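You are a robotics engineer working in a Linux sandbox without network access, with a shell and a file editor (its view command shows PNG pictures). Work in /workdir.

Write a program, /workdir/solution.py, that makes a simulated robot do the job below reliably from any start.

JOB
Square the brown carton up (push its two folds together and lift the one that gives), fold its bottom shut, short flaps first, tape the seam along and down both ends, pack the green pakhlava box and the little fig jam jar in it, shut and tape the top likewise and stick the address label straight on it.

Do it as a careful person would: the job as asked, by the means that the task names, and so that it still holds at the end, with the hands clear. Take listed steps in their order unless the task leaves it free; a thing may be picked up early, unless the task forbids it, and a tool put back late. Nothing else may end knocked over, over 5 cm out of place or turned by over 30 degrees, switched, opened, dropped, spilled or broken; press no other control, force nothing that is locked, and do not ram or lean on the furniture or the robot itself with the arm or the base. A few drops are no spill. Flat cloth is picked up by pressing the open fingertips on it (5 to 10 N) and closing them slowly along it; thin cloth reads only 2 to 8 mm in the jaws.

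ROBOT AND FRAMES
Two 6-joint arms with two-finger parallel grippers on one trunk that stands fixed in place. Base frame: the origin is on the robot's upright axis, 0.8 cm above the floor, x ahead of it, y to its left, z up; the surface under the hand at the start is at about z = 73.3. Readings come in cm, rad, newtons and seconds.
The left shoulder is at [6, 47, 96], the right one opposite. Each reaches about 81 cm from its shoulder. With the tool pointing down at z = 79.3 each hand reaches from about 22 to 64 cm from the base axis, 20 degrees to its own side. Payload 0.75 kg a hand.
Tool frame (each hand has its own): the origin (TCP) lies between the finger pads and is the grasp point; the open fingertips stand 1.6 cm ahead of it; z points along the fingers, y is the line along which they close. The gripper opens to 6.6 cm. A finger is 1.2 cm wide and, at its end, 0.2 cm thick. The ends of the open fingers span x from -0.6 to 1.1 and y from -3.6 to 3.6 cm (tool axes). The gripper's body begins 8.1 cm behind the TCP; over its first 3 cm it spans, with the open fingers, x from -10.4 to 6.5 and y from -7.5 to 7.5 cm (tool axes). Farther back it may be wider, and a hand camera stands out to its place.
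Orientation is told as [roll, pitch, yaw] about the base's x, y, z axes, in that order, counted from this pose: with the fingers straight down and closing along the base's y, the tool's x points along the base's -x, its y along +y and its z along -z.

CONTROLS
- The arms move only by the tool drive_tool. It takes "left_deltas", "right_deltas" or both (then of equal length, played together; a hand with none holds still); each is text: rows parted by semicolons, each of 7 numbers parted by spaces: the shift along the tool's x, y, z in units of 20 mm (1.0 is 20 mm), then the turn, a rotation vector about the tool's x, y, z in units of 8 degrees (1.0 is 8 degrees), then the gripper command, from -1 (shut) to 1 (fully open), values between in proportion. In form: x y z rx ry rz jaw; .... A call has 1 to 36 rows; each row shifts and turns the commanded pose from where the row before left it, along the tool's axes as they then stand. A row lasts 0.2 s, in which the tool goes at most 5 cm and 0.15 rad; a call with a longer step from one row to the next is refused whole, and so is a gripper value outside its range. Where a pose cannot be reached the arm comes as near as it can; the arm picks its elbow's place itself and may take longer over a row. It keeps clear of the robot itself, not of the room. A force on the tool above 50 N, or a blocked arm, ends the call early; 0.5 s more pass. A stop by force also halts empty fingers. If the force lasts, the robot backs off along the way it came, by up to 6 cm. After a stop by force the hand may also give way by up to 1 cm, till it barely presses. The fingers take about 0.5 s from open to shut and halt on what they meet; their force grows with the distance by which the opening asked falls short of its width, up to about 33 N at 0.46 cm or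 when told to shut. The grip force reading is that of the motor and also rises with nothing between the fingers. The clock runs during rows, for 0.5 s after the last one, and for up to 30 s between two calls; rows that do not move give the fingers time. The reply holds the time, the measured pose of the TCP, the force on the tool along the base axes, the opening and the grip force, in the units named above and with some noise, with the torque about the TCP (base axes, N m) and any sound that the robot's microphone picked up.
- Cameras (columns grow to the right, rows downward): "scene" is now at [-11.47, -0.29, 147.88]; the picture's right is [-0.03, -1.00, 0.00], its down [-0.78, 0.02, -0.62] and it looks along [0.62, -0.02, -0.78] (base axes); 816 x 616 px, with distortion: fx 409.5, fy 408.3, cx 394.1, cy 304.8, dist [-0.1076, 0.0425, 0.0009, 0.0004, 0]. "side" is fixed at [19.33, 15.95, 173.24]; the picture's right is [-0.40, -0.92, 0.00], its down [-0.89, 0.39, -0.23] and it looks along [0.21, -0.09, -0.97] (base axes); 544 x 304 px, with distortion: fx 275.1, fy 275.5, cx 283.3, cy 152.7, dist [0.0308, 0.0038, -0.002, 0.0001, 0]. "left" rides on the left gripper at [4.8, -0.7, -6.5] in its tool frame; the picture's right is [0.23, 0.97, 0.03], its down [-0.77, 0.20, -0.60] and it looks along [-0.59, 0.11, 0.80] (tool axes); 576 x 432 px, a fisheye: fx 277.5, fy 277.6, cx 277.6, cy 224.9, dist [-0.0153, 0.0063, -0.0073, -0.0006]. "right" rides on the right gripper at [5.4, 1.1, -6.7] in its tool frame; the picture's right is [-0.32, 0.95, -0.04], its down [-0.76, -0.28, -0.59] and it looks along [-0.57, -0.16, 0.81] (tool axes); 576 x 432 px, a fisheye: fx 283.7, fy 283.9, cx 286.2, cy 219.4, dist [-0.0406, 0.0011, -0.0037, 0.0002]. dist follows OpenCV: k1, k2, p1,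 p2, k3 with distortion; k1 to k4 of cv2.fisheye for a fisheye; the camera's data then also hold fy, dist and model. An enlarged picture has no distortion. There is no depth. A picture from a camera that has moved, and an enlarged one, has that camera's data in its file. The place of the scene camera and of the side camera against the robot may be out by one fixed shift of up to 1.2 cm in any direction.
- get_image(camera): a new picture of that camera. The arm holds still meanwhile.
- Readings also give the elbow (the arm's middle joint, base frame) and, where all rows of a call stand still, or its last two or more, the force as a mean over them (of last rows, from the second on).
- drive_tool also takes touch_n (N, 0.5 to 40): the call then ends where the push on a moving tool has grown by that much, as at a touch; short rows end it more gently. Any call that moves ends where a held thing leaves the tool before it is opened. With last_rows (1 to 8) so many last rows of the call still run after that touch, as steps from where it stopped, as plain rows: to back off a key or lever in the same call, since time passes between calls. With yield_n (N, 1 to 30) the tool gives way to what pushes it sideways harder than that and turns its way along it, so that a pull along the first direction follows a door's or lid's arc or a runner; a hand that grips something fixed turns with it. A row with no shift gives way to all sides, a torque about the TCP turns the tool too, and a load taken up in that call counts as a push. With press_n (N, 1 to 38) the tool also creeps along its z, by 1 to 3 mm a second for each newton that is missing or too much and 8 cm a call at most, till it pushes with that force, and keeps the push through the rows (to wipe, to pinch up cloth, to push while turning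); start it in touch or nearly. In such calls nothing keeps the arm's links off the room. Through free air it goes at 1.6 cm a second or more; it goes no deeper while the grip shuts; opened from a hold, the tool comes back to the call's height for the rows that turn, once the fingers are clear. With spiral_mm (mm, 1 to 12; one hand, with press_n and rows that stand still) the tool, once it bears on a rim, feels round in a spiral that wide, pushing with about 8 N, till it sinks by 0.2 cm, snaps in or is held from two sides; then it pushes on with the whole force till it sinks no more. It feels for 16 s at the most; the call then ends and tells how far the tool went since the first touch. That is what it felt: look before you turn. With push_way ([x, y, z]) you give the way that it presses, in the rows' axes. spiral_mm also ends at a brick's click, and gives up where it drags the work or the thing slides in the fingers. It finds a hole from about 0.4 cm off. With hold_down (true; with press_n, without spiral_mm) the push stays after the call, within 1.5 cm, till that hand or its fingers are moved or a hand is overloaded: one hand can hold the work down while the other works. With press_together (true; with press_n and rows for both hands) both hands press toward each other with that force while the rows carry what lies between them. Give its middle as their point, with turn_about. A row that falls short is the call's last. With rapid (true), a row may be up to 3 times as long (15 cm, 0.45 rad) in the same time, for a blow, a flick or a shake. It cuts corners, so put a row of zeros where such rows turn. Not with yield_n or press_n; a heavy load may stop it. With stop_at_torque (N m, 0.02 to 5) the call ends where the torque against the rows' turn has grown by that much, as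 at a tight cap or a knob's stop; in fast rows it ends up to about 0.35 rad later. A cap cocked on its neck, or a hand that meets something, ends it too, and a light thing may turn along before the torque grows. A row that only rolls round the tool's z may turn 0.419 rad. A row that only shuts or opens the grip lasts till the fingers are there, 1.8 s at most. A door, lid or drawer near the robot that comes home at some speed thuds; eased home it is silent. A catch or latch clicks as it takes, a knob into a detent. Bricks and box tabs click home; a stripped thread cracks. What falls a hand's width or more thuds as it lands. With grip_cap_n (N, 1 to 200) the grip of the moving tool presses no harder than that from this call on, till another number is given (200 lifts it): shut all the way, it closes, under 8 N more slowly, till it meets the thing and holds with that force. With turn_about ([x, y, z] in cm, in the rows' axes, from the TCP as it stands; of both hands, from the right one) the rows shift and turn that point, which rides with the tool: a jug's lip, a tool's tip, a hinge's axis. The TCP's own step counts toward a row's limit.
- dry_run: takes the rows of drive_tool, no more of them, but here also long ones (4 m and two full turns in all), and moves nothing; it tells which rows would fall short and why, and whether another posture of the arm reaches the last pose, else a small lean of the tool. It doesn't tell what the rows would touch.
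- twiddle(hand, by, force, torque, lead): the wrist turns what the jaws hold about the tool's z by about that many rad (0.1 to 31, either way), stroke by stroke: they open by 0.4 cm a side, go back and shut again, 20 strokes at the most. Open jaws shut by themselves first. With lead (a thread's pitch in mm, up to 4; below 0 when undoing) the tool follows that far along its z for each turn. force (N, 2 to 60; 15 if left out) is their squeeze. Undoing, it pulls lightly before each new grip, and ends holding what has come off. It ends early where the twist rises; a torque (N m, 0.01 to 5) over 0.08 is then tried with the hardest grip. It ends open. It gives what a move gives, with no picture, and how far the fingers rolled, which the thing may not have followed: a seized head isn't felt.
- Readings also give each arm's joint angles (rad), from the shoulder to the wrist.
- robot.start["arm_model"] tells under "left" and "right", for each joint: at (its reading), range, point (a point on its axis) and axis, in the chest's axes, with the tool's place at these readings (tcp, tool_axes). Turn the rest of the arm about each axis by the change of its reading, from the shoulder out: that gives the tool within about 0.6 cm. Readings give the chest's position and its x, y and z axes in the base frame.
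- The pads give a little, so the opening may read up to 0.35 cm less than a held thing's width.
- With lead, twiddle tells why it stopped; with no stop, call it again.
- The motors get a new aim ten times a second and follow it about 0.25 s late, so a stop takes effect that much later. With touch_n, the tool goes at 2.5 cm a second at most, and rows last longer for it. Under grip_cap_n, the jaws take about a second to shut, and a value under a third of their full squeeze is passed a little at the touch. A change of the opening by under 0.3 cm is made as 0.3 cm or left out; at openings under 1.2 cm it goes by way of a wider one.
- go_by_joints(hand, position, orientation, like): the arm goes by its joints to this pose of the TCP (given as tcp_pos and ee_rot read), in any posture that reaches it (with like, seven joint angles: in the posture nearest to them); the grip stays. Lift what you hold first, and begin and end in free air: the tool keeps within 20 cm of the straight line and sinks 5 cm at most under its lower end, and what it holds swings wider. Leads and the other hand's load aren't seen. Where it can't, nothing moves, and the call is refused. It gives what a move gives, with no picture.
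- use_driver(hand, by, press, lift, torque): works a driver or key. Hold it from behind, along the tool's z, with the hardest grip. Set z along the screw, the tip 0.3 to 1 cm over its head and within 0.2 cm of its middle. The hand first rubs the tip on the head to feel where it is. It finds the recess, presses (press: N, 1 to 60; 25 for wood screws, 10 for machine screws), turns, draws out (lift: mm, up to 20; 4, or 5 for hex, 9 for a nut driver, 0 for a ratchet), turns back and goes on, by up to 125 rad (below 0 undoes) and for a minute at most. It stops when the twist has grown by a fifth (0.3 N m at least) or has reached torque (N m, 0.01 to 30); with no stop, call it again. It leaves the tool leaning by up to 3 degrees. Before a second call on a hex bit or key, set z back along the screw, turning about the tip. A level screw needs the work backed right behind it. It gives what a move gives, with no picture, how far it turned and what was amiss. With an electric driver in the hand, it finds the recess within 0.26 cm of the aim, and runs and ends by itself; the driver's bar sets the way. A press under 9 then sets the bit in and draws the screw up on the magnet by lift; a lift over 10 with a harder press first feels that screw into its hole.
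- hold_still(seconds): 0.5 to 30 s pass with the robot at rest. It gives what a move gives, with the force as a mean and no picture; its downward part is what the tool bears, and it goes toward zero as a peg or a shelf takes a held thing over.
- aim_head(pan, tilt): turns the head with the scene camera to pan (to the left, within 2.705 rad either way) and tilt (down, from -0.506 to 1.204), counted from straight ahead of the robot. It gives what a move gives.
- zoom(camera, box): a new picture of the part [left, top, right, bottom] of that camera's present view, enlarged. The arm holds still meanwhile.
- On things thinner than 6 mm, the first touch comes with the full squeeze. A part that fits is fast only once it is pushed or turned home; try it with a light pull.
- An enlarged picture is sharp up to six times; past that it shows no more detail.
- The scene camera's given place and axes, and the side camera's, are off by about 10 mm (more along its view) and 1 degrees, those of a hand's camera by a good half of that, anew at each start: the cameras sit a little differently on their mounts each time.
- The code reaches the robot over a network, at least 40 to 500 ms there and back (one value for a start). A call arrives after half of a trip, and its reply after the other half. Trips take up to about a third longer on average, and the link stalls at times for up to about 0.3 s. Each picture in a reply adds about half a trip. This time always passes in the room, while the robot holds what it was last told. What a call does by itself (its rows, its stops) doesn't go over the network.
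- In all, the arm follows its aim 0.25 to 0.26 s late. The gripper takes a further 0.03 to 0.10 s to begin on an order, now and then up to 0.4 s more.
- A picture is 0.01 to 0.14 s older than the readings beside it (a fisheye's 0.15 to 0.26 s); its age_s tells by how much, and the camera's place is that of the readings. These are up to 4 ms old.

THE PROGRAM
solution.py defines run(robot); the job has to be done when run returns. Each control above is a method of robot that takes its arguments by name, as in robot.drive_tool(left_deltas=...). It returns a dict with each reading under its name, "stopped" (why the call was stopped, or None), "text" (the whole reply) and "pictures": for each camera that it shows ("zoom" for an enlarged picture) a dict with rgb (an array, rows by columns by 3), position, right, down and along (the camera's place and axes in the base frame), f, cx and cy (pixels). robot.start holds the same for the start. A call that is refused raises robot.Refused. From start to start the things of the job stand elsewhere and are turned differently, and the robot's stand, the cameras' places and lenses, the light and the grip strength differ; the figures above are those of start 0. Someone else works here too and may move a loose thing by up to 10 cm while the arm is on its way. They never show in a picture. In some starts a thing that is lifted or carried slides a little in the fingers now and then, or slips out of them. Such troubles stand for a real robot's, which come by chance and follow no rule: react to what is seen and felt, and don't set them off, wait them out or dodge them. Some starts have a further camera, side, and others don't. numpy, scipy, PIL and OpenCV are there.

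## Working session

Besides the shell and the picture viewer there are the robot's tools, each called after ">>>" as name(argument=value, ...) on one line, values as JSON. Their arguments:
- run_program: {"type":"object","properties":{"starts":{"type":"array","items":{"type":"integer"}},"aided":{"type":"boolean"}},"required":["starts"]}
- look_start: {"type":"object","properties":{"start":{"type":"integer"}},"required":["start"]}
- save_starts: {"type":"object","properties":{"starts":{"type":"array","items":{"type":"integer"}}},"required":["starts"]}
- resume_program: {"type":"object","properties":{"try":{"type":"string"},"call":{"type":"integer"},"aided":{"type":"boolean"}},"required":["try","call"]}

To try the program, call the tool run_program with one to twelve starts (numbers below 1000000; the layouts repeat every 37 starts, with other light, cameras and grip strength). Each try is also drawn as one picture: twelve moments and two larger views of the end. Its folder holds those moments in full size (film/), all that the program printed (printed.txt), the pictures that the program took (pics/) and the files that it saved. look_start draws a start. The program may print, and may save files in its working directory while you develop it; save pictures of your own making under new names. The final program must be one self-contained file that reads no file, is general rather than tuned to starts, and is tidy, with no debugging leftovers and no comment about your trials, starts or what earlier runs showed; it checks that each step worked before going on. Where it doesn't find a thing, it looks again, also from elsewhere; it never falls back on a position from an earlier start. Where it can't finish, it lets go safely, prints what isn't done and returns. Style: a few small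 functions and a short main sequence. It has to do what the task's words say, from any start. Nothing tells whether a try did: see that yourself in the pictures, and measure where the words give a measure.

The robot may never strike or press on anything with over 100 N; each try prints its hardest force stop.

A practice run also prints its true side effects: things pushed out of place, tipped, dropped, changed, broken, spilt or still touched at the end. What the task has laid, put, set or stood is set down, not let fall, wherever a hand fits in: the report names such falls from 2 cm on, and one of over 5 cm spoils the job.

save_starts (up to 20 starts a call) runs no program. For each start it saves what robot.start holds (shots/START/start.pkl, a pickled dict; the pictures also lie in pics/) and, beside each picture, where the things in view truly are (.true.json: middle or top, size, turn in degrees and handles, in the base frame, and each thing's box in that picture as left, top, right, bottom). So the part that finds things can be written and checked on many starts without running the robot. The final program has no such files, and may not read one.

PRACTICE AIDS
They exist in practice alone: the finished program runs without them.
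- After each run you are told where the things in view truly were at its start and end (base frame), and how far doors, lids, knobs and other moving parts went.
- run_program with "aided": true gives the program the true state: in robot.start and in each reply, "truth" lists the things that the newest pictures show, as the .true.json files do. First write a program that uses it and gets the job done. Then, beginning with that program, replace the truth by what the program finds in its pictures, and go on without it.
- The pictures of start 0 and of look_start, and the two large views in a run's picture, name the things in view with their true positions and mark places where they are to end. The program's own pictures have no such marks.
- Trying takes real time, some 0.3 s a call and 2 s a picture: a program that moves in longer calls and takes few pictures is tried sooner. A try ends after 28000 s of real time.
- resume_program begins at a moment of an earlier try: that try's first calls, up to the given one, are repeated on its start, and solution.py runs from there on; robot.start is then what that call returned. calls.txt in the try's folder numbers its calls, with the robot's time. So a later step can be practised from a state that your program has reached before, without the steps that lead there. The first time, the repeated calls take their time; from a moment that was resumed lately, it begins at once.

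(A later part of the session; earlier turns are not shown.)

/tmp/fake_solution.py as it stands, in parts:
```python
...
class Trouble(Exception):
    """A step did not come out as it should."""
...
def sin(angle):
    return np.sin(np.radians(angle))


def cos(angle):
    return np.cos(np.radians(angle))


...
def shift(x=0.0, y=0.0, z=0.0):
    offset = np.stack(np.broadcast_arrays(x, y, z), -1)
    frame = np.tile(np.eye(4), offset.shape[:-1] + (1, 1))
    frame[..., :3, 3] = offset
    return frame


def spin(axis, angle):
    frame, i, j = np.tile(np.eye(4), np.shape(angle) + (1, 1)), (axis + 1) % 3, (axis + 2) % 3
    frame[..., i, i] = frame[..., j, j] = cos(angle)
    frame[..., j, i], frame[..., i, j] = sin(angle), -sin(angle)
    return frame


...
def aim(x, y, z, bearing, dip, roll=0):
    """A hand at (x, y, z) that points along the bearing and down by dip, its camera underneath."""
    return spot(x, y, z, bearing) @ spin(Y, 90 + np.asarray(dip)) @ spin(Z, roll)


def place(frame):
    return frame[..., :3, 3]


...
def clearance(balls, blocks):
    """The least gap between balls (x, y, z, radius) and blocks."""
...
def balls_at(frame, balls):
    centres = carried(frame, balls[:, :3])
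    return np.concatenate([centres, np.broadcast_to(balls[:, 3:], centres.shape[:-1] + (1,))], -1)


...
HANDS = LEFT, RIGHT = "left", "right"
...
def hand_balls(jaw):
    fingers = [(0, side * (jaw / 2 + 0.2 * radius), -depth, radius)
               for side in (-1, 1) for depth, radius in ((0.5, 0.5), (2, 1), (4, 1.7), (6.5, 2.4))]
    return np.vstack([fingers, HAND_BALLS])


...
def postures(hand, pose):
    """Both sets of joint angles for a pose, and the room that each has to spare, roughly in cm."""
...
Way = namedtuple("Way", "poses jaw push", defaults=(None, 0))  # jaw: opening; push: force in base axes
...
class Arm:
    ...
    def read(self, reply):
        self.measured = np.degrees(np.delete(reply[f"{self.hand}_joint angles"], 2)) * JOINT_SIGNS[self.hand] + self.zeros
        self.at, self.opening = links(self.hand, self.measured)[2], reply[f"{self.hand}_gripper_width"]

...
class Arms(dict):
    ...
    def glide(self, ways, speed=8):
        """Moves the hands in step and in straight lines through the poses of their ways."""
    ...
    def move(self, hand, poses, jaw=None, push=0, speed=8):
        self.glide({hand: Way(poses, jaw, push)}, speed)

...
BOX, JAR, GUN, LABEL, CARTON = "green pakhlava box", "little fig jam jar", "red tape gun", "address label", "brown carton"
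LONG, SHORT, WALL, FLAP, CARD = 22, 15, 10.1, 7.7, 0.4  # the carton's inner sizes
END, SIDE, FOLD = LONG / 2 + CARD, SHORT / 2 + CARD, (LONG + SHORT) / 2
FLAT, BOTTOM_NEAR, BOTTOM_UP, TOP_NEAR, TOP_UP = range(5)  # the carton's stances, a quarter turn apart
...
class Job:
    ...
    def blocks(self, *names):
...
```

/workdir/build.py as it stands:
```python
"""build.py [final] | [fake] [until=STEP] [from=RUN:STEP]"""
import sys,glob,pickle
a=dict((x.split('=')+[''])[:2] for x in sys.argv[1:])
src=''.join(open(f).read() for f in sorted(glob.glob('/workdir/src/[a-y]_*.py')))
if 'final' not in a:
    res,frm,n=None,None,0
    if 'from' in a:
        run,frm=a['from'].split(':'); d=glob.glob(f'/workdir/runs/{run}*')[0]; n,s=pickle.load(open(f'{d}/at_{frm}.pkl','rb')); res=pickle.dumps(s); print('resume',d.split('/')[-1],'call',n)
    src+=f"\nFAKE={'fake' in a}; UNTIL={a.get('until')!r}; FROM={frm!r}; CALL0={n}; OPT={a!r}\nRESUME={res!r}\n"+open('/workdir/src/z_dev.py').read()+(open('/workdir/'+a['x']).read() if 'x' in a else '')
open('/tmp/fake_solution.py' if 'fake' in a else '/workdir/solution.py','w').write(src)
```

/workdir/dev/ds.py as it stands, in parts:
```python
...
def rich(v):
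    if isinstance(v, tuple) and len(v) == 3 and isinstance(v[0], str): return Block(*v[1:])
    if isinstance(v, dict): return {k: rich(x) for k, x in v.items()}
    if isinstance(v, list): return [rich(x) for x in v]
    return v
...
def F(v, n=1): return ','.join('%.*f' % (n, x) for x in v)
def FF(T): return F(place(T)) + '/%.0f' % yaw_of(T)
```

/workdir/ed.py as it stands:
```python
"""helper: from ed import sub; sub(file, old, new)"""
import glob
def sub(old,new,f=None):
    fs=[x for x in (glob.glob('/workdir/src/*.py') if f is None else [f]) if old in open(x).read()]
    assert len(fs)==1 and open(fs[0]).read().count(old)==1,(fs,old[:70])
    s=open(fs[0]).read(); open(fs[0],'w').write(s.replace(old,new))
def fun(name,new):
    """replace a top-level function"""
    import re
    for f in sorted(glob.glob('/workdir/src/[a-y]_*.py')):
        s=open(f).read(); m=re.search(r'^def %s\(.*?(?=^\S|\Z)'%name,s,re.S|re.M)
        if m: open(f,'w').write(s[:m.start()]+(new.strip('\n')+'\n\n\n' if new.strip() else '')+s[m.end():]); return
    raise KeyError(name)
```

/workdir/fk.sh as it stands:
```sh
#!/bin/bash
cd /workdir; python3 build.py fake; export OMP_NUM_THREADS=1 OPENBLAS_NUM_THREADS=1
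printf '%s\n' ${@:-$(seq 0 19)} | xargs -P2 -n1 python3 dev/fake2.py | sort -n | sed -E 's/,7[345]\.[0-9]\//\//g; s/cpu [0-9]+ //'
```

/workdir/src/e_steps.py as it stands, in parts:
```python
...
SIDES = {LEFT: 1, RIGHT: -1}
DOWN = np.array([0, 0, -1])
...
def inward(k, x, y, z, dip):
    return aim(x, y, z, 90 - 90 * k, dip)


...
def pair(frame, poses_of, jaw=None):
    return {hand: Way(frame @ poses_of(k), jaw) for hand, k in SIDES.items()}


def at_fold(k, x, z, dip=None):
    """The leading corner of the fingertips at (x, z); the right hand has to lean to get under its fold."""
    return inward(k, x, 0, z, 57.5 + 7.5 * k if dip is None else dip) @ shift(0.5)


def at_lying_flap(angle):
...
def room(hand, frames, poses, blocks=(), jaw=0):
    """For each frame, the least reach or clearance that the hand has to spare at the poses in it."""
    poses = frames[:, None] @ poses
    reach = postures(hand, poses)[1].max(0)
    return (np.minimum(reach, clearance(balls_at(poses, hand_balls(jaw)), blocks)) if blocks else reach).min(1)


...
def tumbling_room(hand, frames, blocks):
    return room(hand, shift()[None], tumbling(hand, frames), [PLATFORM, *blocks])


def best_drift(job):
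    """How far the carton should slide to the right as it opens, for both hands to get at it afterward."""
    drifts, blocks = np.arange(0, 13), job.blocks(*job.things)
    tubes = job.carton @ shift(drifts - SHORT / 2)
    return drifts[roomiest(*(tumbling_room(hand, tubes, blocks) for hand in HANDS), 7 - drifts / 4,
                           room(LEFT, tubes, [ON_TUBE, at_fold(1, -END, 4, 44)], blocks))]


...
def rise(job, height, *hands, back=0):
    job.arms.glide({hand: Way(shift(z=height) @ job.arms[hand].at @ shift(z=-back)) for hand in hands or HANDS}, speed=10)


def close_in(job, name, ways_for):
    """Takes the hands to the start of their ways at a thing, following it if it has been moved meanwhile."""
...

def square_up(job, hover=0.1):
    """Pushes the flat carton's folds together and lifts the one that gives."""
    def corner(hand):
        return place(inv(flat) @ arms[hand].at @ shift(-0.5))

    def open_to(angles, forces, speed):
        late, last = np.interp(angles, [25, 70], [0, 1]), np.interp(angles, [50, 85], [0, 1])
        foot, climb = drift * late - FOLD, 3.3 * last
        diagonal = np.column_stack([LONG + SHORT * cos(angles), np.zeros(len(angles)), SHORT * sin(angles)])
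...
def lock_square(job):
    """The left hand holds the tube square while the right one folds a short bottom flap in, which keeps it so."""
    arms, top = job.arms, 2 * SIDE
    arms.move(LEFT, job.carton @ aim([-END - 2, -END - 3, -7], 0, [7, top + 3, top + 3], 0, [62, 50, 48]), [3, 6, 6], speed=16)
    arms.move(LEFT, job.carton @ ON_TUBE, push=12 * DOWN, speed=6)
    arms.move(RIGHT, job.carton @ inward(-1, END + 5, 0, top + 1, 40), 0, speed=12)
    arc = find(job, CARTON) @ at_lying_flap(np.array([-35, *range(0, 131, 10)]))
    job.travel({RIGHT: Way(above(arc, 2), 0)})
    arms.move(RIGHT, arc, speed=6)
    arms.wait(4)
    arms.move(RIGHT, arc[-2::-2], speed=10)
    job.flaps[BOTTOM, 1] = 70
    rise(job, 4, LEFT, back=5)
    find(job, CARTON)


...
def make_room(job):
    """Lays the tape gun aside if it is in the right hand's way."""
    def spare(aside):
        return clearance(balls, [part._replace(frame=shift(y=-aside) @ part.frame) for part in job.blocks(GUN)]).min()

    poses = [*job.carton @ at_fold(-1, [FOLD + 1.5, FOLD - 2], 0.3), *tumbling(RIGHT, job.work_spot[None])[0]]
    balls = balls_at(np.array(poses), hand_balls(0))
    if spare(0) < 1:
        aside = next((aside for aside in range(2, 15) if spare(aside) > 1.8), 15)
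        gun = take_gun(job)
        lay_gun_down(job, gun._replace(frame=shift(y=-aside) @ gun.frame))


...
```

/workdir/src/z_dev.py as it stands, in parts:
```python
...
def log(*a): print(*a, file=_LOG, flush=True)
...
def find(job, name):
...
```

View /workdir/m.png

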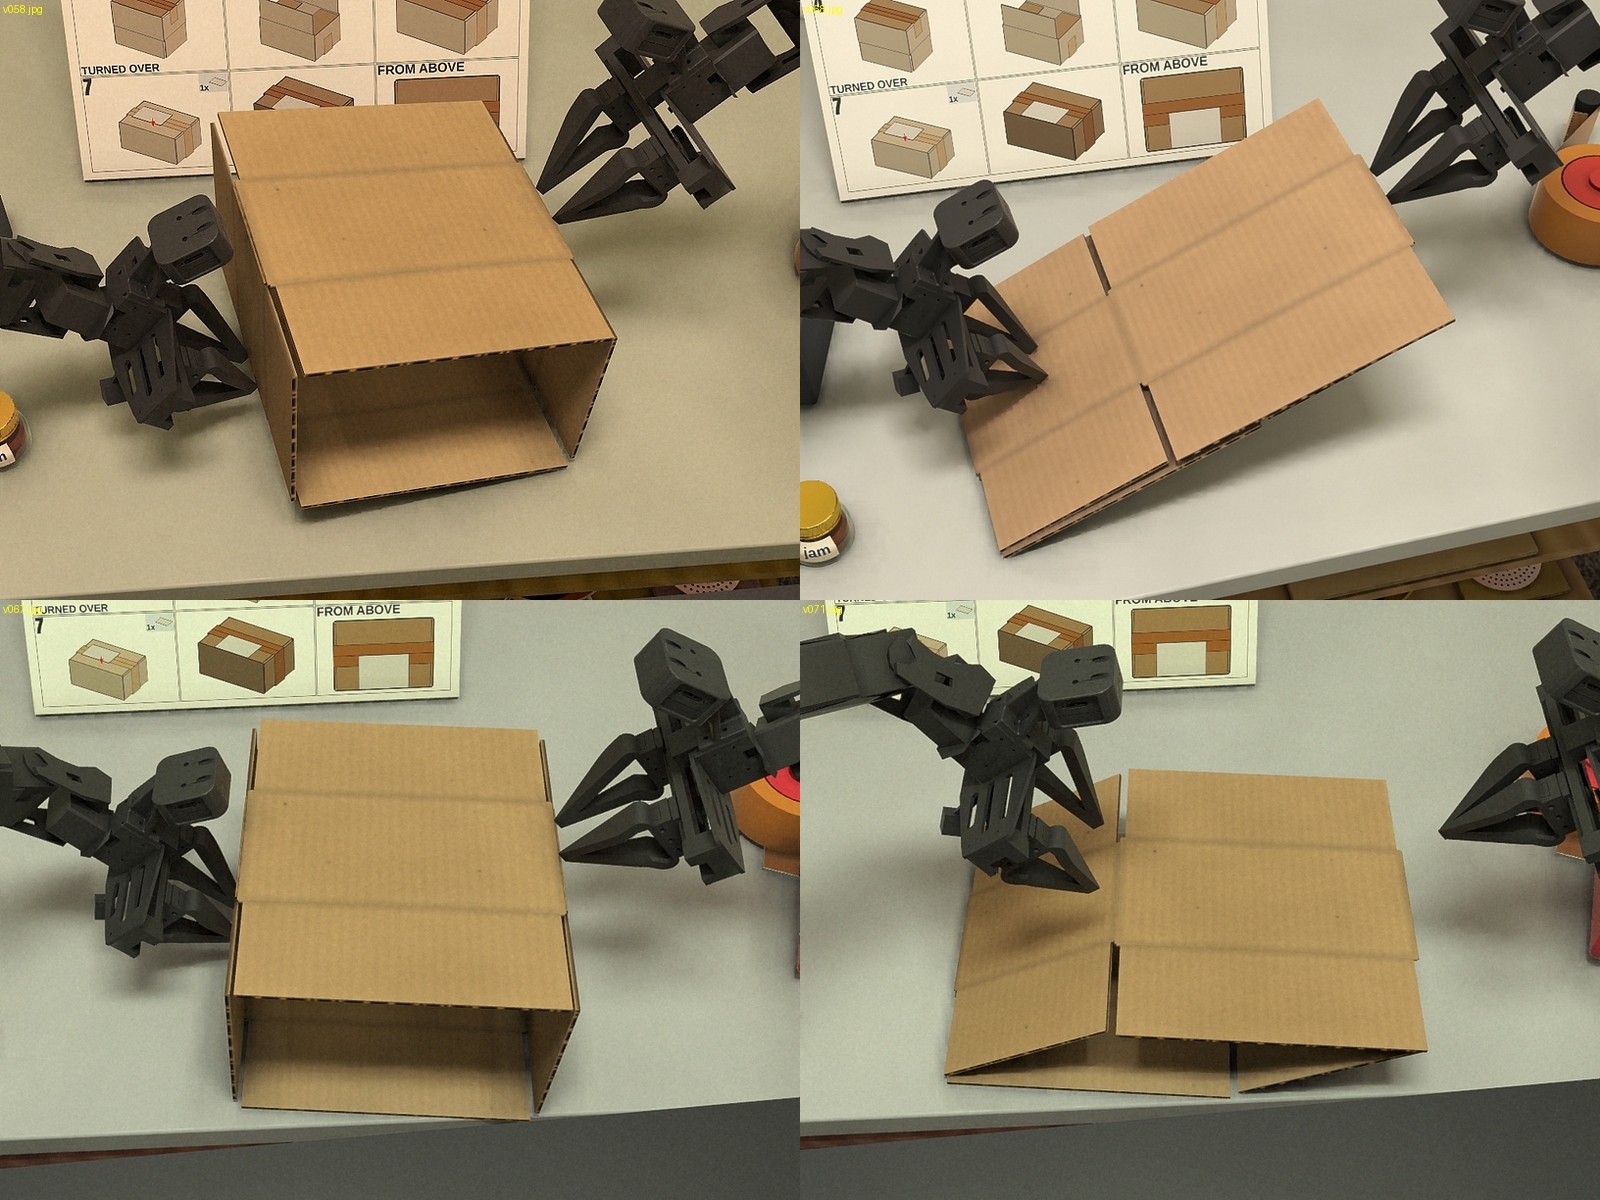

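```bash
cd /workdir
cat dev/fake2.py | head -70; cat dev/x2.py
```

```text
"""python3 dev/fake2.py START...: kinematic stand-in for /tmp/fake_solution.py"""
import sys,os,pickle,json,runpy,time,numpy as np
from scipy.spatial.transform import Rotation as Rot
GUNS=json.load(open('/workdir/dev/guns.json'))
class Fake:
    class Refused(Exception): pass
    def __init__(s,n,M):
        s.M=M; s.start=pickle.load(open(f'/workdir/shots/{n}/start.pkl','rb')); T={}
        for c in('left','right','side','scene'): T.update({x['name']:x for x in json.load(open(f'/workdir/shots/{n}/pics/000_{c}.true.json'))['things']})
        g=GUNS[str(n)]; T['red tape gun']=dict(name='red tape gun',centre=g[:2]+[77],yaw=g[2],tilt=0,size=[30.7,12.5,5.8])
        s.truth=list(T.values()); s.r={**s.start,'text':'rip snap'}; s.A={h:M['Arm'](h,s.start) for h in('left','right')}
    def put(s,h):
        M=s.M;a=s.A[h]
        s.r.update({h+'_tcp_pos':list(a.sent[:3,3]),h+'_ee_rot':list(Rot.from_matrix((a.sent@M['spin'](1,180))[:3,:3]).as_euler('xyz')),h+'_joint angles':list(np.insert(np.radians(a.joints)*M['JOINT_SIGNS'][h],2,0))})
    def drive_tool(s,left_deltas=None,right_deltas=None,grip_cap_n=None):
        M=s.M
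        for h,d in(('left',left_deltas),('right',right_deltas)):
            if not d: continue
            b=s.arms[h]; a=s.A[h]; a.sent=b.pose@M['shift'](z=-1.6); a.joints=b.joints; s.put(h); rows=d.split(';')
            if max(np.linalg.norm(np.array(r.split(),float)[3:6])*8 for r in rows[-1:])>8.45: M['log']('CLIPPED ROW')
            s.r[h+'_gripper_width']=max(b.jaw,{8:5.5,20:5.4}.get(grip_cap_n,2.2 if h=='right' else 0))
        s.r['clock']+=.2*len(rows)+.8
        return dict(s.r)
    def hold_still(s,seconds): s.r['clock']+=seconds; return dict(s.r)
    def get_image(s,camera): return s.zoom(camera,0)
    def zoom(s,camera,box): return {'pictures':{'zoom':s.start['pictures'][camera],**s.start['pictures']},'truth':s.truth}
    def __getattr__(s,n): return lambda **k:dict(s.r)
for n in sys.argv[1:]:
    d=f'/tmp/fake/{n}'; os.makedirs(d,exist_ok=True); os.chdir(d); M={}; exec(compile(open('/tmp/fake_solution.py').read(),'sol','exec'),M)
    f=Fake(n,M); J=M['Job']; init=J.__init__; worst={}
    def hook(job,robot):
        init(job,robot); f.arms=job.arms; play=job.arms.play
        def spy(tracks,**k):
            for h,t in tracks.items():
                q=np.array([x[0] for x in t]); B=job.arms[h].balls(q,t[-1][1])
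                for nm,bl in [(x[:5],job.blocks(x)) for x in job.things]+[('body',[M['PLATFORM'],*M['BODY']]),('limit',job.limits)]:
                    c=M['clearance'](B,bl).min() if bl and bl[0].size is not None else 9
                    st=M['_N'][2]
                    if c<.3 and (nm,st) not in(('green','box'),('littl','jar'),('addre','label'),('red t','btape'),('red t','room'),('red t','ttape')): worst[st,h[0],nm]=min(round(c,1),worst.get((st,h[0],nm),9))
                m=np.minimum(q-M['LOWEST'],M['HIGHEST']-q).min(0)
                if m.min()<.5: worst[M['_N'][2],h[0],'q%d'%m.argmin()]=0
            play(tracks,**k)
        job.arms.play=spy
    J.__init__=hook; t=time.time(); M['run'](f)
    print(n,'cpu %.0f'%(time.time()-t),' | '.join(l.strip()[:260] for l in open('log.txt') if l.startswith(('FAILED','DONE','  work','CLIP'))),' '.join('%s.%s.%s=%g'%(*k,v) for k,v in worst.items()))
def sample(job):
    A=job.arms; rng=np.random.default_rng(1); eye=np.array(job.wide['position']); n=1500
    blocks=[PLATFORM,*BODY,*job.limits,*job.blocks(CARTON,*job.things)]
    def draw(h,touch):
        k=SIDES[h]; U=lambda a,b:rng.uniform(a,b,n)
        P=aim(U(30,52),U(-6,30) if k>0 else U(-48,-15),job.table+(U(2.6,2.7) if touch else U(4,26)),-k*U(15,110),U(45,85) if touch else U(10,85),U(-40,40) if touch else U(-90,90))
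        p=place(P); ray=(p-eye)/norm(p-eye,axis=1)[:,None]; g=p+ray*((job.table-p[:,2])/ray[:,2])[:,None]
        low=shift(z=-2.6*touch)@P
        ok=(room(h,low,shift(),blocks,0)>2)&(g[:,0]>place(job.carton)[0]-6)&(g[:,0]<place(job.carton)[0]+20)
        ok&=clearance(balls_at(P,hand_balls(0)),[Block(shift(),(300,300,job.table))])>2
        ok&=((ray*P[:,:3,2]).sum(1)<cos(36))&(norm(g[:,:2]-place(job.things[LABEL].frame)[:2]-(7,2),axis=1)>16)
        return P[ok]
    for touch,m in ((0,26),(1,6)):
        D={h:draw(h,touch) for h in HANDS}; log('n',[len(d) for d in D.values()])
        for i in range(m):
            try:
                job.travel({h:Way(D[h][i%len(D[h])],0) for h in HANDS})
                if touch: A.touch_down(*HANDS)
                for h in HANDS: zoom(job,place(A[h].at),12); record(job,'touch' if touch else 'tip',hand=h)
                if touch: rise(job,4)
            except Trouble as e: log('T',e)
    park(job)
_settle=Arms.settle
def settle(self,arm):
    e=difference(arm.pose,arm.at)
    if norm(e[:3])>.8 or norm(e[3:])>3 or abs(arm.measured-arm.joints).max()>60: log('SETTLE',arm.hand,F(e),'q',F(arm.joints,0),'m',F(arm.measured,0))
    _settle(self,arm)
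Arms.settle=settle
STEPS=STEPS[:1]+[('sample',sample)]
```

```bash
cd /workdir && ./fk.sh > /tmp/fk.txt; cat > /tmp/a.py <<'E'
exec(open('/workdir/dev/ds.py').read())
class J(Job):
    def __init__(s,n,step):
        vars(s).update(rich(pickle.load(open(f'/tmp/fake/{n}/at_{step}.pkl','rb'))[1])['job'])
for n in range(20):
    job=J(n,'square'); drifts=np.arange(0,15,2); tubes=job.carton@shift(drifts-7.5); bl=job.blocks(*job.things)
    print(n,FF(job.carton),'jar',F(place(inv(job.carton)@job.things[JAR].frame)[:2],0),'low',F(room(LEFT,tubes,[at_fold(1,-END,.7,48)],bl),0),'| L',F(tumbling_room(LEFT,tubes,bl),0),'| R',F(tumbling_room(RIGHT,tubes,bl),0),best_drift(job))
E
python3 /tmp/a.py
```

```text
0 45.3,-14.4,73.2/-80 jar -36,0 low 2,4,6,6,4,3,2,-0 | L 0,1,3,3,4,4,3,2 | R 4,4,3,3,3,2,1,0 4
1 46.9,-17.0,73.7/-57 jar -31,4 low -0,0,2,4,5,3,1,-1 | L -1,-1,-0,1,3,3,2,1 | R 1,1,-0,-1,-3,-4,-6,-8 4
2 44.4,-10.3,74.7/-74 jar -35,-1 low 2,3,5,7,9,8,6,5 | L -1,1,3,3,3,4,4,4 | R 5,4,3,3,2,2,2,1 4
3 41.4,-18.8,74.2/-72 jar -40,4 low 8,9,8,7,5,4,2,0 | L 3,3,3,3,4,5,3,2 | R 5,4,3,3,2,1,0,-1 2
4 45.8,-12.0,73.5/-77 jar -28,4 low -0,0,0,1,3,5,4,2 | L -2,-2,-2,-2,0,2,3,3 | R 4,4,3,3,3,2,2,0 11
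5 38.6,-11.2,74.4/-66 jar -30,7 low 1,2,3,5,6,8,9,7 | L -2,-2,-1,1,3,3,3,3 | R 6,5,4,3,3,3,2,2 8
6 50.7,-13.0,73.2/-79 jar -33,-6 low 3,5,5,4,2,1,-1,-4 | L -1,-1,1,3,3,2,1,-0 | R 0,0,-0,-0,-1,-1,-1,-2 5
7 41.5,-10.1,73.1/-82 jar -32,2 low -1,1,3,5,7,7,6,5 | L -2,-2,-1,1,3,3,3,3 | R 5,4,3,3,3,2,1,-1 8
8 40.1,-11.3,74.7/-88 jar -39,-7 low 7,8,9,9,8,7,6,5 | L 3,3,3,3,4,4,6,6 | R 4,3,3,3,2,2,2,-0 0
9 40.8,-13.6,73.3/-105 jar -32,-16 low 3,3,2,1,0,-1,-2,-3 | L 1,1,1,2,3,3,2,2 | R 6,5,4,4,4,3,3,1 7
10 42.3,-10.4,74.7/-69 jar -37,5 low 5,6,8,10,10,9,8,6 | L -0,2,3,3,3,3,4,5 | R 6,4,3,3,3,2,2,1 3
11 44.9,-16.4,73.1/-101 jar -36,-7 low 1,-0,-1,-3,-4,-6,-11,-11 | L 1,3,2,2,1,0,-0,-1 | R 6,6,5,4,4,4,2,0 1
12 41.0,-6.2,74.5/-101 jar -30,-11 low 2,3,5,7,7,6,5,4 | L -1,-1,0,2,3,3,3,3 | R 6,6,5,4,4,4,3,3 10
13 48.4,-19.9,74.7/-80 jar -32,4 low 0,2,3,1,-1,-3,-7,-11 | L -2,-2,-1,1,2,1,-1,-3 | R 3,3,2,1,-0,-1,-2,-3 5
14 40.3,-18.0,74.9/-86 jar -36,-2 low 1,3,5,6,5,3,2,-0 | L -0,1,3,3,3,3,3,3 | R 5,4,4,3,3,2,1,-0 4
15 46.5,-16.7,73.4/-78 jar -40,3 low 6,7,6,4,3,1,-1,-3 | L 3,3,4,4,4,3,1,0 | R 4,3,3,3,2,1,-0,-1 2
16 37.1,-25.3,75.0/-86 jar -33,1 low -0,2,4,3,1,-1,-4,-10 | L -2,-2,-0,2,3,3,1,-0 | R 5,4,3,3,3,2,2,0 5
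17 39.3,-12.0,73.9/-88 jar -34,-4 low 2,3,5,7,8,7,5,4 | L -1,0,2,3,3,4,4,4 | R 5,4,3,3,3,3,1,-0 5
18 41.6,-14.3,73.8/-93 jar -34,-3 low 0,2,4,5,4,3,1,-0 | L -0,-0,1,3,3,3,3,3 | R 3,3,3,3,2,1,0,0 6
19 37.5,-9.2,73.2/-77 jar -33,8 low 3,5,6,7,9,10,9,7 | L -1,-1,1,3,4,5,5,5 | R 4,4,3,3,3,2,0,-1 8
```

```bash
cd /workdir && cat > /tmp/a.py <<'E'
exec(open('/workdir/dev/ds.py').read())
class J(Job):
    def __init__(s,n,step):
        vars(s).update(rich(pickle.load(open(f'/tmp/fake/{n}/at_{step}.pkl','rb'))[1])['job'])
for n in range(0,20,2):
    job=J(n,'room'); bl=job.blocks(GUN); out=[]
    for roll in (90,-90):
        P=job.carton@aim([19.5,14,7],0,[.9,10,15],180,[62,55,45],roll)
        q,r=postures(RIGHT,P); out+=[F(r[0],0),'q5',F(q[0][:,5],0),'gun',F(clearance(balls_at(P[:1],hand_balls(0)),bl),0),'|']
    print(n,*out,'q4',F(q[0][:,4],0),'old gun',F(clearance(balls_at(job.carton@at_fold(-1,[19.5],.6),hand_balls(0)),bl),0))
E
python3 /tmp/a.py
```

```text
0 11,15,14 q5 -30,-24,-22 gun -2 | 8,5,4 q5 149,155,157 gun -2 | q4 52,61,65 old gun -3
2 10,12,11 q5 -26,-20,-18 gun -2 | 6,3,2 q5 153,159,161 gun -2 | q4 57,66,69 old gun -3
4 9,12,12 q5 -27,-21,-19 gun 1 | 7,4,3 q5 152,158,160 gun 1 | q4 55,64,67 old gun 1
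6 6,8,8 q5 -23,-18,-16 gun 5 | 5,2,1 q5 156,161,164 gun 5 | q4 60,68,70 old gun 3
8 17,21,21 q5 -31,-20,-18 gun -1 | 9,3,2 q5 148,160,161 gun -1 | q4 39,49,52 old gun -2
10 9,11,11 q5 -29,-23,-21 gun -0 | 8,5,4 q5 150,156,159 gun -0 | q4 59,68,71 old gun 0
12 16,18,21 q5 -26,-7,-8 gun 3 | 6,-3,-3 q5 153,173,172 gun 3 | q4 25,33,35 old gun 3
14 17,21,22 q5 -37,-28,-25 gun 4 | 12,7,6 q5 142,152,154 gun 3 | q4 45,56,60 old gun 1
16 18,18,18 q5 -47,-37,-34 gun -3 | 17,12,10 q5 133,142,146 gun -3 | q4 47,60,65 old gun -4
18 17,20,21 q5 -34,-23,-21 gun 2 | 11,5,4 q5 144,157,159 gun 2 | q4 37,46,50 old gun 1
```

```bash
cd /workdir && cat > /tmp/e.py <<'E'
from ed import *
fun('at_fold','''
def at_fold(k, x, z, dip=None):
    """The left hand meets its fold with its fingertips' upper corner, the right one with their thin edge."""
    return aim(x, 0, z, 90 - 90 * k, 66 + 4 * k if dip is None else dip) @ (shift(0.5) if k > 0 else spin(Z, 90))
''')
fun('square_up','''
def square_up(job, hover=0):
    """Pushes the flat carton's folds together and lifts the one that gives, till the right hand straddles its edge."""
    def contact(hand):
        return place(inv(flat) @ arms[hand].at @ shift(-0.5 * (hand == LEFT)))

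    def open_to(angles, forces, speed):
        jaw, foot = np.interp(angles, [50, 70], [0, 4]), np.interp(angles, [35, 70], [0, drift]) - FOLD
        diagonal = np.column_stack([LONG + SHORT * cos(angles), np.zeros(len(angles)), SHORT * sin(angles)])
        push = diagonal @ flat[:3, :3].T * (forces / norm(diagonal, axis=1))[:, None]
        left = at_fold(1, foot, floor[LEFT] + np.interp(angles, [25, 35], [0, 0.2]), np.interp(angles, [45, 90], [70, 47]))
        edge = diagonal + (0, 0, floor[RIGHT] + 0.3 + hover) + place(spin(Y, np.negative(angles)) @ shift(-jaw / 2, 0, -jaw / 10))
        right = at_fold(-1, foot + edge[:, X], edge[:, Z], np.interp(angles, [25, 60], [62, 45])) @ shift(y=jaw / 2)
        ways = {LEFT: Way(flat @ left, np.interp(angles, [35, 60], [0, 3]), push * (0.8, 0.8, 0) + np.outer(np.less(angles, 30), 7 * DOWN)),
                RIGHT: Way(flat @ shift(z=trim) @ right, jaw, -push)}
        arms.glide(ways, speed)
        log("   th", angles[-1], "F", forces[-1], "zl %.2f zr %.2f chord %.2f" % (contact(LEFT)[Z] - floor[LEFT], contact(RIGHT)[Z] - edge[-1, Z], norm(contact(RIGHT) - contact(LEFT))))
        return norm(contact(RIGHT) - contact(LEFT)), contact(RIGHT)[Z] - edge[-1, Z]

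    arms, trim = job.arms, 0
    ways = close_in(job, CARTON, lambda flat: pair(flat, lambda k: at_fold(k, -k * (FOLD + 0.8), [8, 1.2, 0.2 + 0.15 * k]), 0))
    arms.glide({hand: way._replace(push=np.outer([0, 0, 6], DOWN)) for hand, way in ways.items()}, speed=4)
    flat, drift = job.carton, best_drift(job)
    floor = {hand: contact(hand)[Z] for hand in HANDS}
    log("floor", F(floor.values(), 2), "drift", drift)
    arms.glide({hand: Way(flat @ at_fold(k, -k * (FOLD + np.array([0.8, 0.1])), floor[hand] + 0.5 - 0.3 * k)) for hand, k in SIDES.items()}, speed=2)
    for force in (6, 12, 18):
        trim -= 0.7 * open_to([2, 2], [force - 3, force], 3)[1]
    squeezed, _ = open_to([7], [18], 1.5)
    opened, _ = open_to([15, 25], [18, 18], 4)
    if not 0.35 < squeezed - opened < 1.8 or opened < 34.5:
        open_to([2], [8], 6)
        raise Trouble("the carton did not open")
    open_to([30, 35, 42, 50, 60, 70, 80, 90], [12, 8, 6, 5, 4, 4, 4, 4], 6)
    arms.move(RIGHT, shift(z=-0.5) @ arms[RIGHT].pose, push=arms[RIGHT].push + 12 * DOWN)
    job.carton, job.stance = flat @ shift(drift - SHORT / 2), BOTTOM_NEAR
    find(job, CARTON)
''')
sub("at_fold(1, -END, 4, 44)","at_fold(1, -END, 0.7, 47)")
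sub("arms.move(LEFT, job.carton @ aim([-END - 2, -END - 3, -7], 0, [7, top + 3, top + 3], 0, [62, 50, 48]), [3, 6, 6], speed=16)",
    "arms.move(LEFT, job.carton @ aim([-END - 1, -END - 2.5, -7], 0, [1, top + 3, top + 3], 0, 47), [3, 6, 6], speed=16)\n    find(job, CARTON)")
sub("arms.move(RIGHT, job.carton @ inward(-1, END + 5, 0, top + 1, 40), 0, speed=12)","rise(job, 0, RIGHT, back=6)")
sub("at_fold(-1, [FOLD + 1.5, FOLD - 2], 0.3)","at_fold(-1, [FOLD + 1.5, FOLD - 2], 0)")
E
PYTHONPATH=. python3 /tmp/e.py; python3 - <<'E'
exec(open('/workdir/dev/ds.py').read())
print(at_fold(-1,0,0,45)[:3,:3])
E
./fk.sh 0 6 9 4 | cut -c1-250; python3 build.py until=bshort
```

```text
[[-0.   -0.71 -0.71]
 [-1.    0.    0.  ]
 [-0.    0.71 -0.71]]
0 work 40.0,-10.0/-56 pack 34.4,-1.7/-56 | DONE 310 t=637 room.r.q5=0
4 work 41.5,-12.0/-59 pack 35.3,-1.7/-59 | DONE 310 t=638 box.l.littl=-0.1 jar.l.addre=-0.1
6 work 43.0,-12.0/-59 pack 36.8,-1.7/-59 | DONE 300 t=618 
9 work 38.5,-12.0/-59 pack 33.3,-3.4/-59 | DONE 305 t=607 btape.r.q3=0
```

>>> run_program(starts=[0,6,9], aided=true)

```text
start 0: the program ran to its end; ended at 173 s after 101 calls; force stops 1, the hardest at 50 N; side effects: pc carton right is still touched; picture: runs/062_start0/film.png
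truly, at the start (base frame, cm): brown carton middle [44.0, -7.0, 73.4], turned -80.0 degrees; green pakhlava box middle [37.1, 32.1, 75.0], turned 0.0 degrees; brown carton inside top [39.6, -7.8, 81.1], turned -80.0 degrees; little fig jam jar middle [39.6, 20.7, 75.6], turned -108.0 degrees; address label middle [54.5, 27.6, 80.8], turned -91.0 degrees; label feeder middle [57.1, 27.6, 77.0], turned -91.0 degrees; brown carton left bottom flap middle [35.0, -5.0, 74.1], turned to 0.0 degrees (shut 90.0, open 0.0); brown carton front bottom flap middle [35.2, -8.6, 73.4], turned to 0.0 degrees (shut 90.0, open 0.0); brown carton left wall middle [43.4, -3.6, 74.1], turned to 2.0 degrees (shut 90.0, open 0.0); brown carton back bottom flap middle [37.8, -23.3, 74.3], turned to 0.0 degrees (shut 90.0, open 0.0); brown carton back wall middle [46.6, -21.8, 74.3], turned to 178.0 degrees (shut 90.0, open 0.0); brown carton left top flap middle [51.8, -2.1, 74.1], turned to 0.0 degrees (shut 90.0, open 0.0); brown carton front top flap middle [52.7, -5.5, 73.4], turned to 0.0 degrees (shut 90.0, open 0.0); brown carton back top flap middle [55.3, -20.3, 74.3], turned to 0.0 degrees (shut 90.0, open 0.0); red tape gun middle [48.4, -41.6, 76.1], turned 11.0 degrees
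truly, at the end (base frame, cm): brown carton middle [43.0, -8.4, 73.4], turned -65.0 degrees; green pakhlava box middle [37.1, 32.1, 75.0], turned 0.0 degrees; brown carton inside top [39.0, -10.3, 81.1], turned -65.0 degrees; little fig jam jar middle [39.6, 20.7, 75.6], turned -108.0 degrees; address label middle [54.5, 27.6, 80.8], turned -91.0 degrees; brown carton right wall middle [50.3, -24.0, 77.9], turned to 36.0 degrees (shut 90.0, open 0.0); brown carton left wall middle [40.9, -3.8, 78.2], turned to 36.0 degrees (shut 90.0, open 0.0); brown carton right top flap middle [58.0, -20.4, 77.9], turned to -0.1 degrees (shut 90.0, open 0.0); brown carton right bottom flap middle [42.5, -27.5, 77.9], turned to 0.3 degrees (shut 90.0, open 0.0); brown carton left top flap middle [48.6, -0.2, 78.2], turned to 0.0 degrees (shut 90.0, open 0.0); brown carton left bottom flap middle [33.2, -7.4, 78.2], turned to 0.1 degrees (shut 90.0, open 0.0); brown carton back wall middle [48.1, -19.4, 82.6], turned to 144.0 degrees (shut 90.0, open 0.0); brown carton front top flap middle [51.1, -4.7, 73.5], turned to 0.8 degrees (shut 90.0, open 0.0); brown carton front bottom flap middle [35.0, -12.1, 73.5], turned to 1.1 degrees (shut 90.0, open 0.0); brown carton back top flap middle [56.2, -15.7, 82.6], turned to 0.1 degrees (shut 90.0, open 0.0); brown carton back bottom flap middle [40.1, -23.1, 82.6], turned to 0.2 degrees (shut 90.0, open 0.0)
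truly, parts that move: brown carton left bottom flap turns from 90 (shut) to 0 (open) degrees: 0 at the start, 0 to 0.2 on the way, 0.1 at the end; brown carton front bottom flap turns from 90 (shut) to 0 (open) degrees: 0 at the start, 0 to 1.2 on the way, 1.1 at the end; brown carton left wall turns from 90 (shut) to 0 (open) degrees: 2 at the start, 2 to 77.5 on the way, 36 at the end; brown carton back bottom flap turns from 90 (shut) to 0 (open) degrees: 0 at the start, 0 to 0.2 on the way, 0.2 at the end; brown carton back wall turns from 90 (shut) to 0 (open) degrees: 178 at the start, 102.5 to 178 on the way, 144 at the end; brown carton left top flap turns from 90 (shut) to 0 (open) degrees: 0 at the start, 0 to 0.1 on the way, 0 at the end; brown carton front top flap turns from 90 (shut) to 0 (open) degrees: 0 at the start, 0 to 1.7 on the way, 0.8 at the end; brown carton back top flap turns from 90 (shut) to 0 (open) degrees: 0 at the start, 0 to 0.1 on the way, 0.1 at the end

start 6: the program ran to its end; ended at 131 s after 99 calls; force stops 0; side effects: the hand isn't clear of pc carton; picture: runs/062_start6/film.png
truly, at the start (base frame, cm): brown carton middle [49.3, -5.6, 73.4], turned -79.0 degrees; green pakhlava box middle [35.5, 30.1, 74.9], turned 38.0 degrees; brown carton inside top [44.9, -6.4, 81.1], turned -79.0 degrees; little fig jam jar middle [38.2, 18.6, 75.6], turned -108.0 degrees; address label middle [54.5, 25.2, 80.8], turned -97.0 degrees; brown carton left bottom flap middle [40.3, -3.8, 74.1], turned to 0.0 degrees (shut 90.0, open 0.0); brown carton front bottom flap middle [40.6, -7.3, 73.4], turned to 0.0 degrees (shut 90.0, open 0.0); label feeder middle [57.1, 24.9, 77.0], turned -97.0 degrees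; brown carton back bottom flap middle [43.5, -22.0, 74.3], turned to 0.0 degrees (shut 90.0, open 0.0); brown carton left wall middle [48.7, -2.1, 74.1], turned to 2.0 degrees (shut 90.0, open 0.0); brown carton back wall middle [52.2, -20.3, 74.3], turned to 178.0 degrees (shut 90.0, open 0.0); brown carton left top flap middle [57.0, -0.5, 74.1], turned to 0.0 degrees (shut 90.0, open 0.0); brown carton front top flap middle [58.0, -3.9, 73.4], turned to 0.0 degrees (shut 90.0, open 0.0)
truly, at the end (base frame, cm): brown carton middle [48.7, -14.0, 73.4], turned -72.0 degrees; green pakhlava box middle [35.5, 30.1, 74.9], turned 38.0 degrees; brown carton inside top [44.4, -15.4, 81.1], turned -72.0 degrees; little fig jam jar middle [38.2, 18.6, 75.6], turned -108.0 degrees; address label middle [54.5, 25.2, 80.8], turned -97.0 degrees; brown carton back wall middle [53.4, -28.2, 74.3], turned to 178.0 degrees (shut 90.0, open 0.0); brown carton right bottom flap middle [46.4, -34.2, 73.7], turned to 0.0 degrees (shut 90.0, open 0.0); brown carton left wall middle [47.6, -10.7, 74.1], turned to 2.0 degrees (shut 90.0, open 0.0); brown carton back bottom flap middle [44.9, -31.0, 74.3], turned to 0.0 degrees (shut 90.0, open 0.0); brown carton back top flap middle [61.8, -25.5, 74.3], turned to 0.0 degrees (shut 90.0, open 0.0); brown carton left top flap middle [55.6, -8.0, 74.1], turned to 0.0 degrees (shut 90.0, open 0.0); brown carton left bottom flap middle [39.5, -13.3, 74.1], turned to 0.0 degrees (shut 90.0, open 0.0); brown carton front top flap middle [57.1, -11.2, 73.4], turned to 0.0 degrees (shut 90.0, open 0.0); brown carton front bottom flap middle [40.2, -16.8, 73.4], turned to 0.0 degrees (shut 90.0, open 0.0); red tape gun middle [60.3, -52.8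, 76.1], turned 16.0 degrees; label feeder middle [57.1, 24.9, 77.0], turned -97.0 degrees
truly, parts that move: brown carton left bottom flap turns from 90 (shut) to 0 (open) degrees: 0 at the start, 0 to 0 on the way, 0 at the end; brown carton front bottom flap turns from 90 (shut) to 0 (open) degrees: 0 at the start, 0 to 0 on the way, 0 at the end; brown carton back bottom flap turns from 90 (shut) to 0 (open) degrees: 0 at the start, 0 to 0 on the way, 0 at the end; brown carton left wall turns from 90 (shut) to 0 (open) degrees: 2 at the start, 2 to 4.1 on the way, 2 at the end; brown carton back wall turns from 90 (shut) to 0 (open) degrees: 178 at the start, 175.9 to 178 on the way, 178 at the end; brown carton left top flap turns from 90 (shut) to 0 (open) degrees: 0 at the start, 0 to 0 on the way, 0 at the end; brown carton front top flap turns from 90 (shut) to 0 (open) degrees: 0 at the start, 0 to 0 on the way, 0 at the end; brown carton back top flap turns from 90 (shut) to 0 (open) degrees: 0 at the start, 0 to 0 on the way, 0 at the end

start 9: the program ran to its end; ended at 185 s after 119 calls; force stops 0; side effects: none; picture: runs/062_start9/film.png
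truly, at the start (base frame, cm): brown carton middle [42.7, -6.4, 73.5], turned -105.0 degrees; green pakhlava box middle [35.9, 32.4, 75.0], turned 25.0 degrees; brown carton inside top [38.4, -5.2, 81.2], turned -105.0 degrees; little fig jam jar middle [33.4, 21.2, 75.8], turned -84.0 degrees; address label middle [49.7, 30.7, 80.8], turned -91.0 degrees; label feeder middle [52.3, 30.7, 77.1], turned -91.0 degrees; brown carton left bottom flap middle [35.4, -0.8, 74.1], turned to 0.0 degrees (shut 90.0, open 0.0); brown carton front bottom flap middle [34.1, -4.1, 73.5], turned to 0.0 degrees (shut 90.0, open 0.0); brown carton back bottom flap middle [30.3, -18.6, 74.4], turned to 0.0 degrees (shut 90.0, open 0.0); brown carton left wall middle [43.6, -3.0, 74.1], turned to 2.0 degrees (shut 90.0, open 0.0); brown carton back wall middle [38.8, -20.8, 74.4], turned to 178.0 degrees (shut 90.0, open 0.0); brown carton left top flap middle [51.8, -5.2, 74.1], turned to 0.0 degrees (shut 90.0, open 0.0); brown carton front top flap middle [51.3, -8.7, 73.5], turned to 0.0 degrees (shut 90.0, open 0.0); brown carton back top flap middle [47.4, -23.1, 74.4], turned to 0.0 degrees (shut 90.0, open 0.0)
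truly, at the end (base frame, cm): brown carton middle [31.0, -15.1, 86.0], turned -61.0 degrees; green pakhlava box middle [35.9, 32.4, 75.0], turned 25.0 degrees; brown carton inside top [37.7, -11.4, 90.4], turned -61.0 degrees; little fig jam jar middle [33.4, 21.2, 75.8], turned -84.0 degrees; address label middle [49.7, 30.7, 80.8], turned -91.0 degrees; brown carton left bottom flap middle [32.8, -2.7, 94.5], turned to 0.1 degrees (shut 90.0, open 0.0); brown carton left wall middle [32.8, -2.7, 86.0], turned to 80.5 degrees (shut 90.0, open 0.0); brown carton right bottom flap middle [42.9, -20.2, 93.8], turned to 35.3 degrees (shut 90.0, open 0.0); brown carton right wall middle [43.7, -22.2, 86.0], turned to 80.5 degrees (shut 90.0, open 0.0); brown carton left top flap middle [32.8, -2.7, 77.5], turned to 0.1 degrees (shut 90.0, open 0.0); brown carton right top flap middle [43.7, -22.3, 77.5], turned to -0.1 degrees (shut 90.0, open 0.0); brown carton front bottom flap middle [31.0, -15.1, 94.9], turned to 0.0 degrees (shut 90.0, open 0.0); brown carton back bottom flap middle [45.7, -9.7, 94.8], turned to -3.9 degrees (shut 90.0, open 0.0); brown carton back wall middle [45.4, -9.8, 86.0], turned to 99.5 degrees (shut 90.0, open 0.0); brown carton front top flap middle [31.0, -15.2, 77.1], turned to -0.3 degrees (shut 90.0, open 0.0); brown carton back top flap middle [45.4, -9.9, 77.1], turned to 1.5 degrees (shut 90.0, open 0.0)
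truly, parts that move: brown carton left bottom flap turns from 90 (shut) to 0 (open) degrees: 0 at the start, 0 to 0.1 on the way, 0.1 at the end; brown carton front bottom flap turns from 90 (shut) to 0 (open) degrees: 0 at the start, 0 to 0 on the way, 0 at the end; brown carton back bottom flap turns from 90 (shut) to 0 (open) degrees: 0 at the start, -4.8 to 0.1 on the way, -3.9 at the end; brown carton left wall turns from 90 (shut) to 0 (open) degrees: 2 at the start, 2 to 93.4 on the way, 80.5 at the end; brown carton back wall turns from 90 (shut) to 0 (open) degrees: 178 at the start, 86.6 to 178 on the way, 99.5 at the end; brown carton left top flap turns from 90 (shut) to 0 (open) degrees: 0 at the start, 0 to 0.1 on the way, 0.1 at the end; brown carton front top flap turns from 90 (shut) to 0 (open) degrees: 0 at the start, -0.3 to 1.2 on the way, -0.3 at the end; brown carton back top flap turns from 90 (shut) to 0 (open) degrees: 0 at the start, 0 to 1.7 on the way, 1.5 at the end
```

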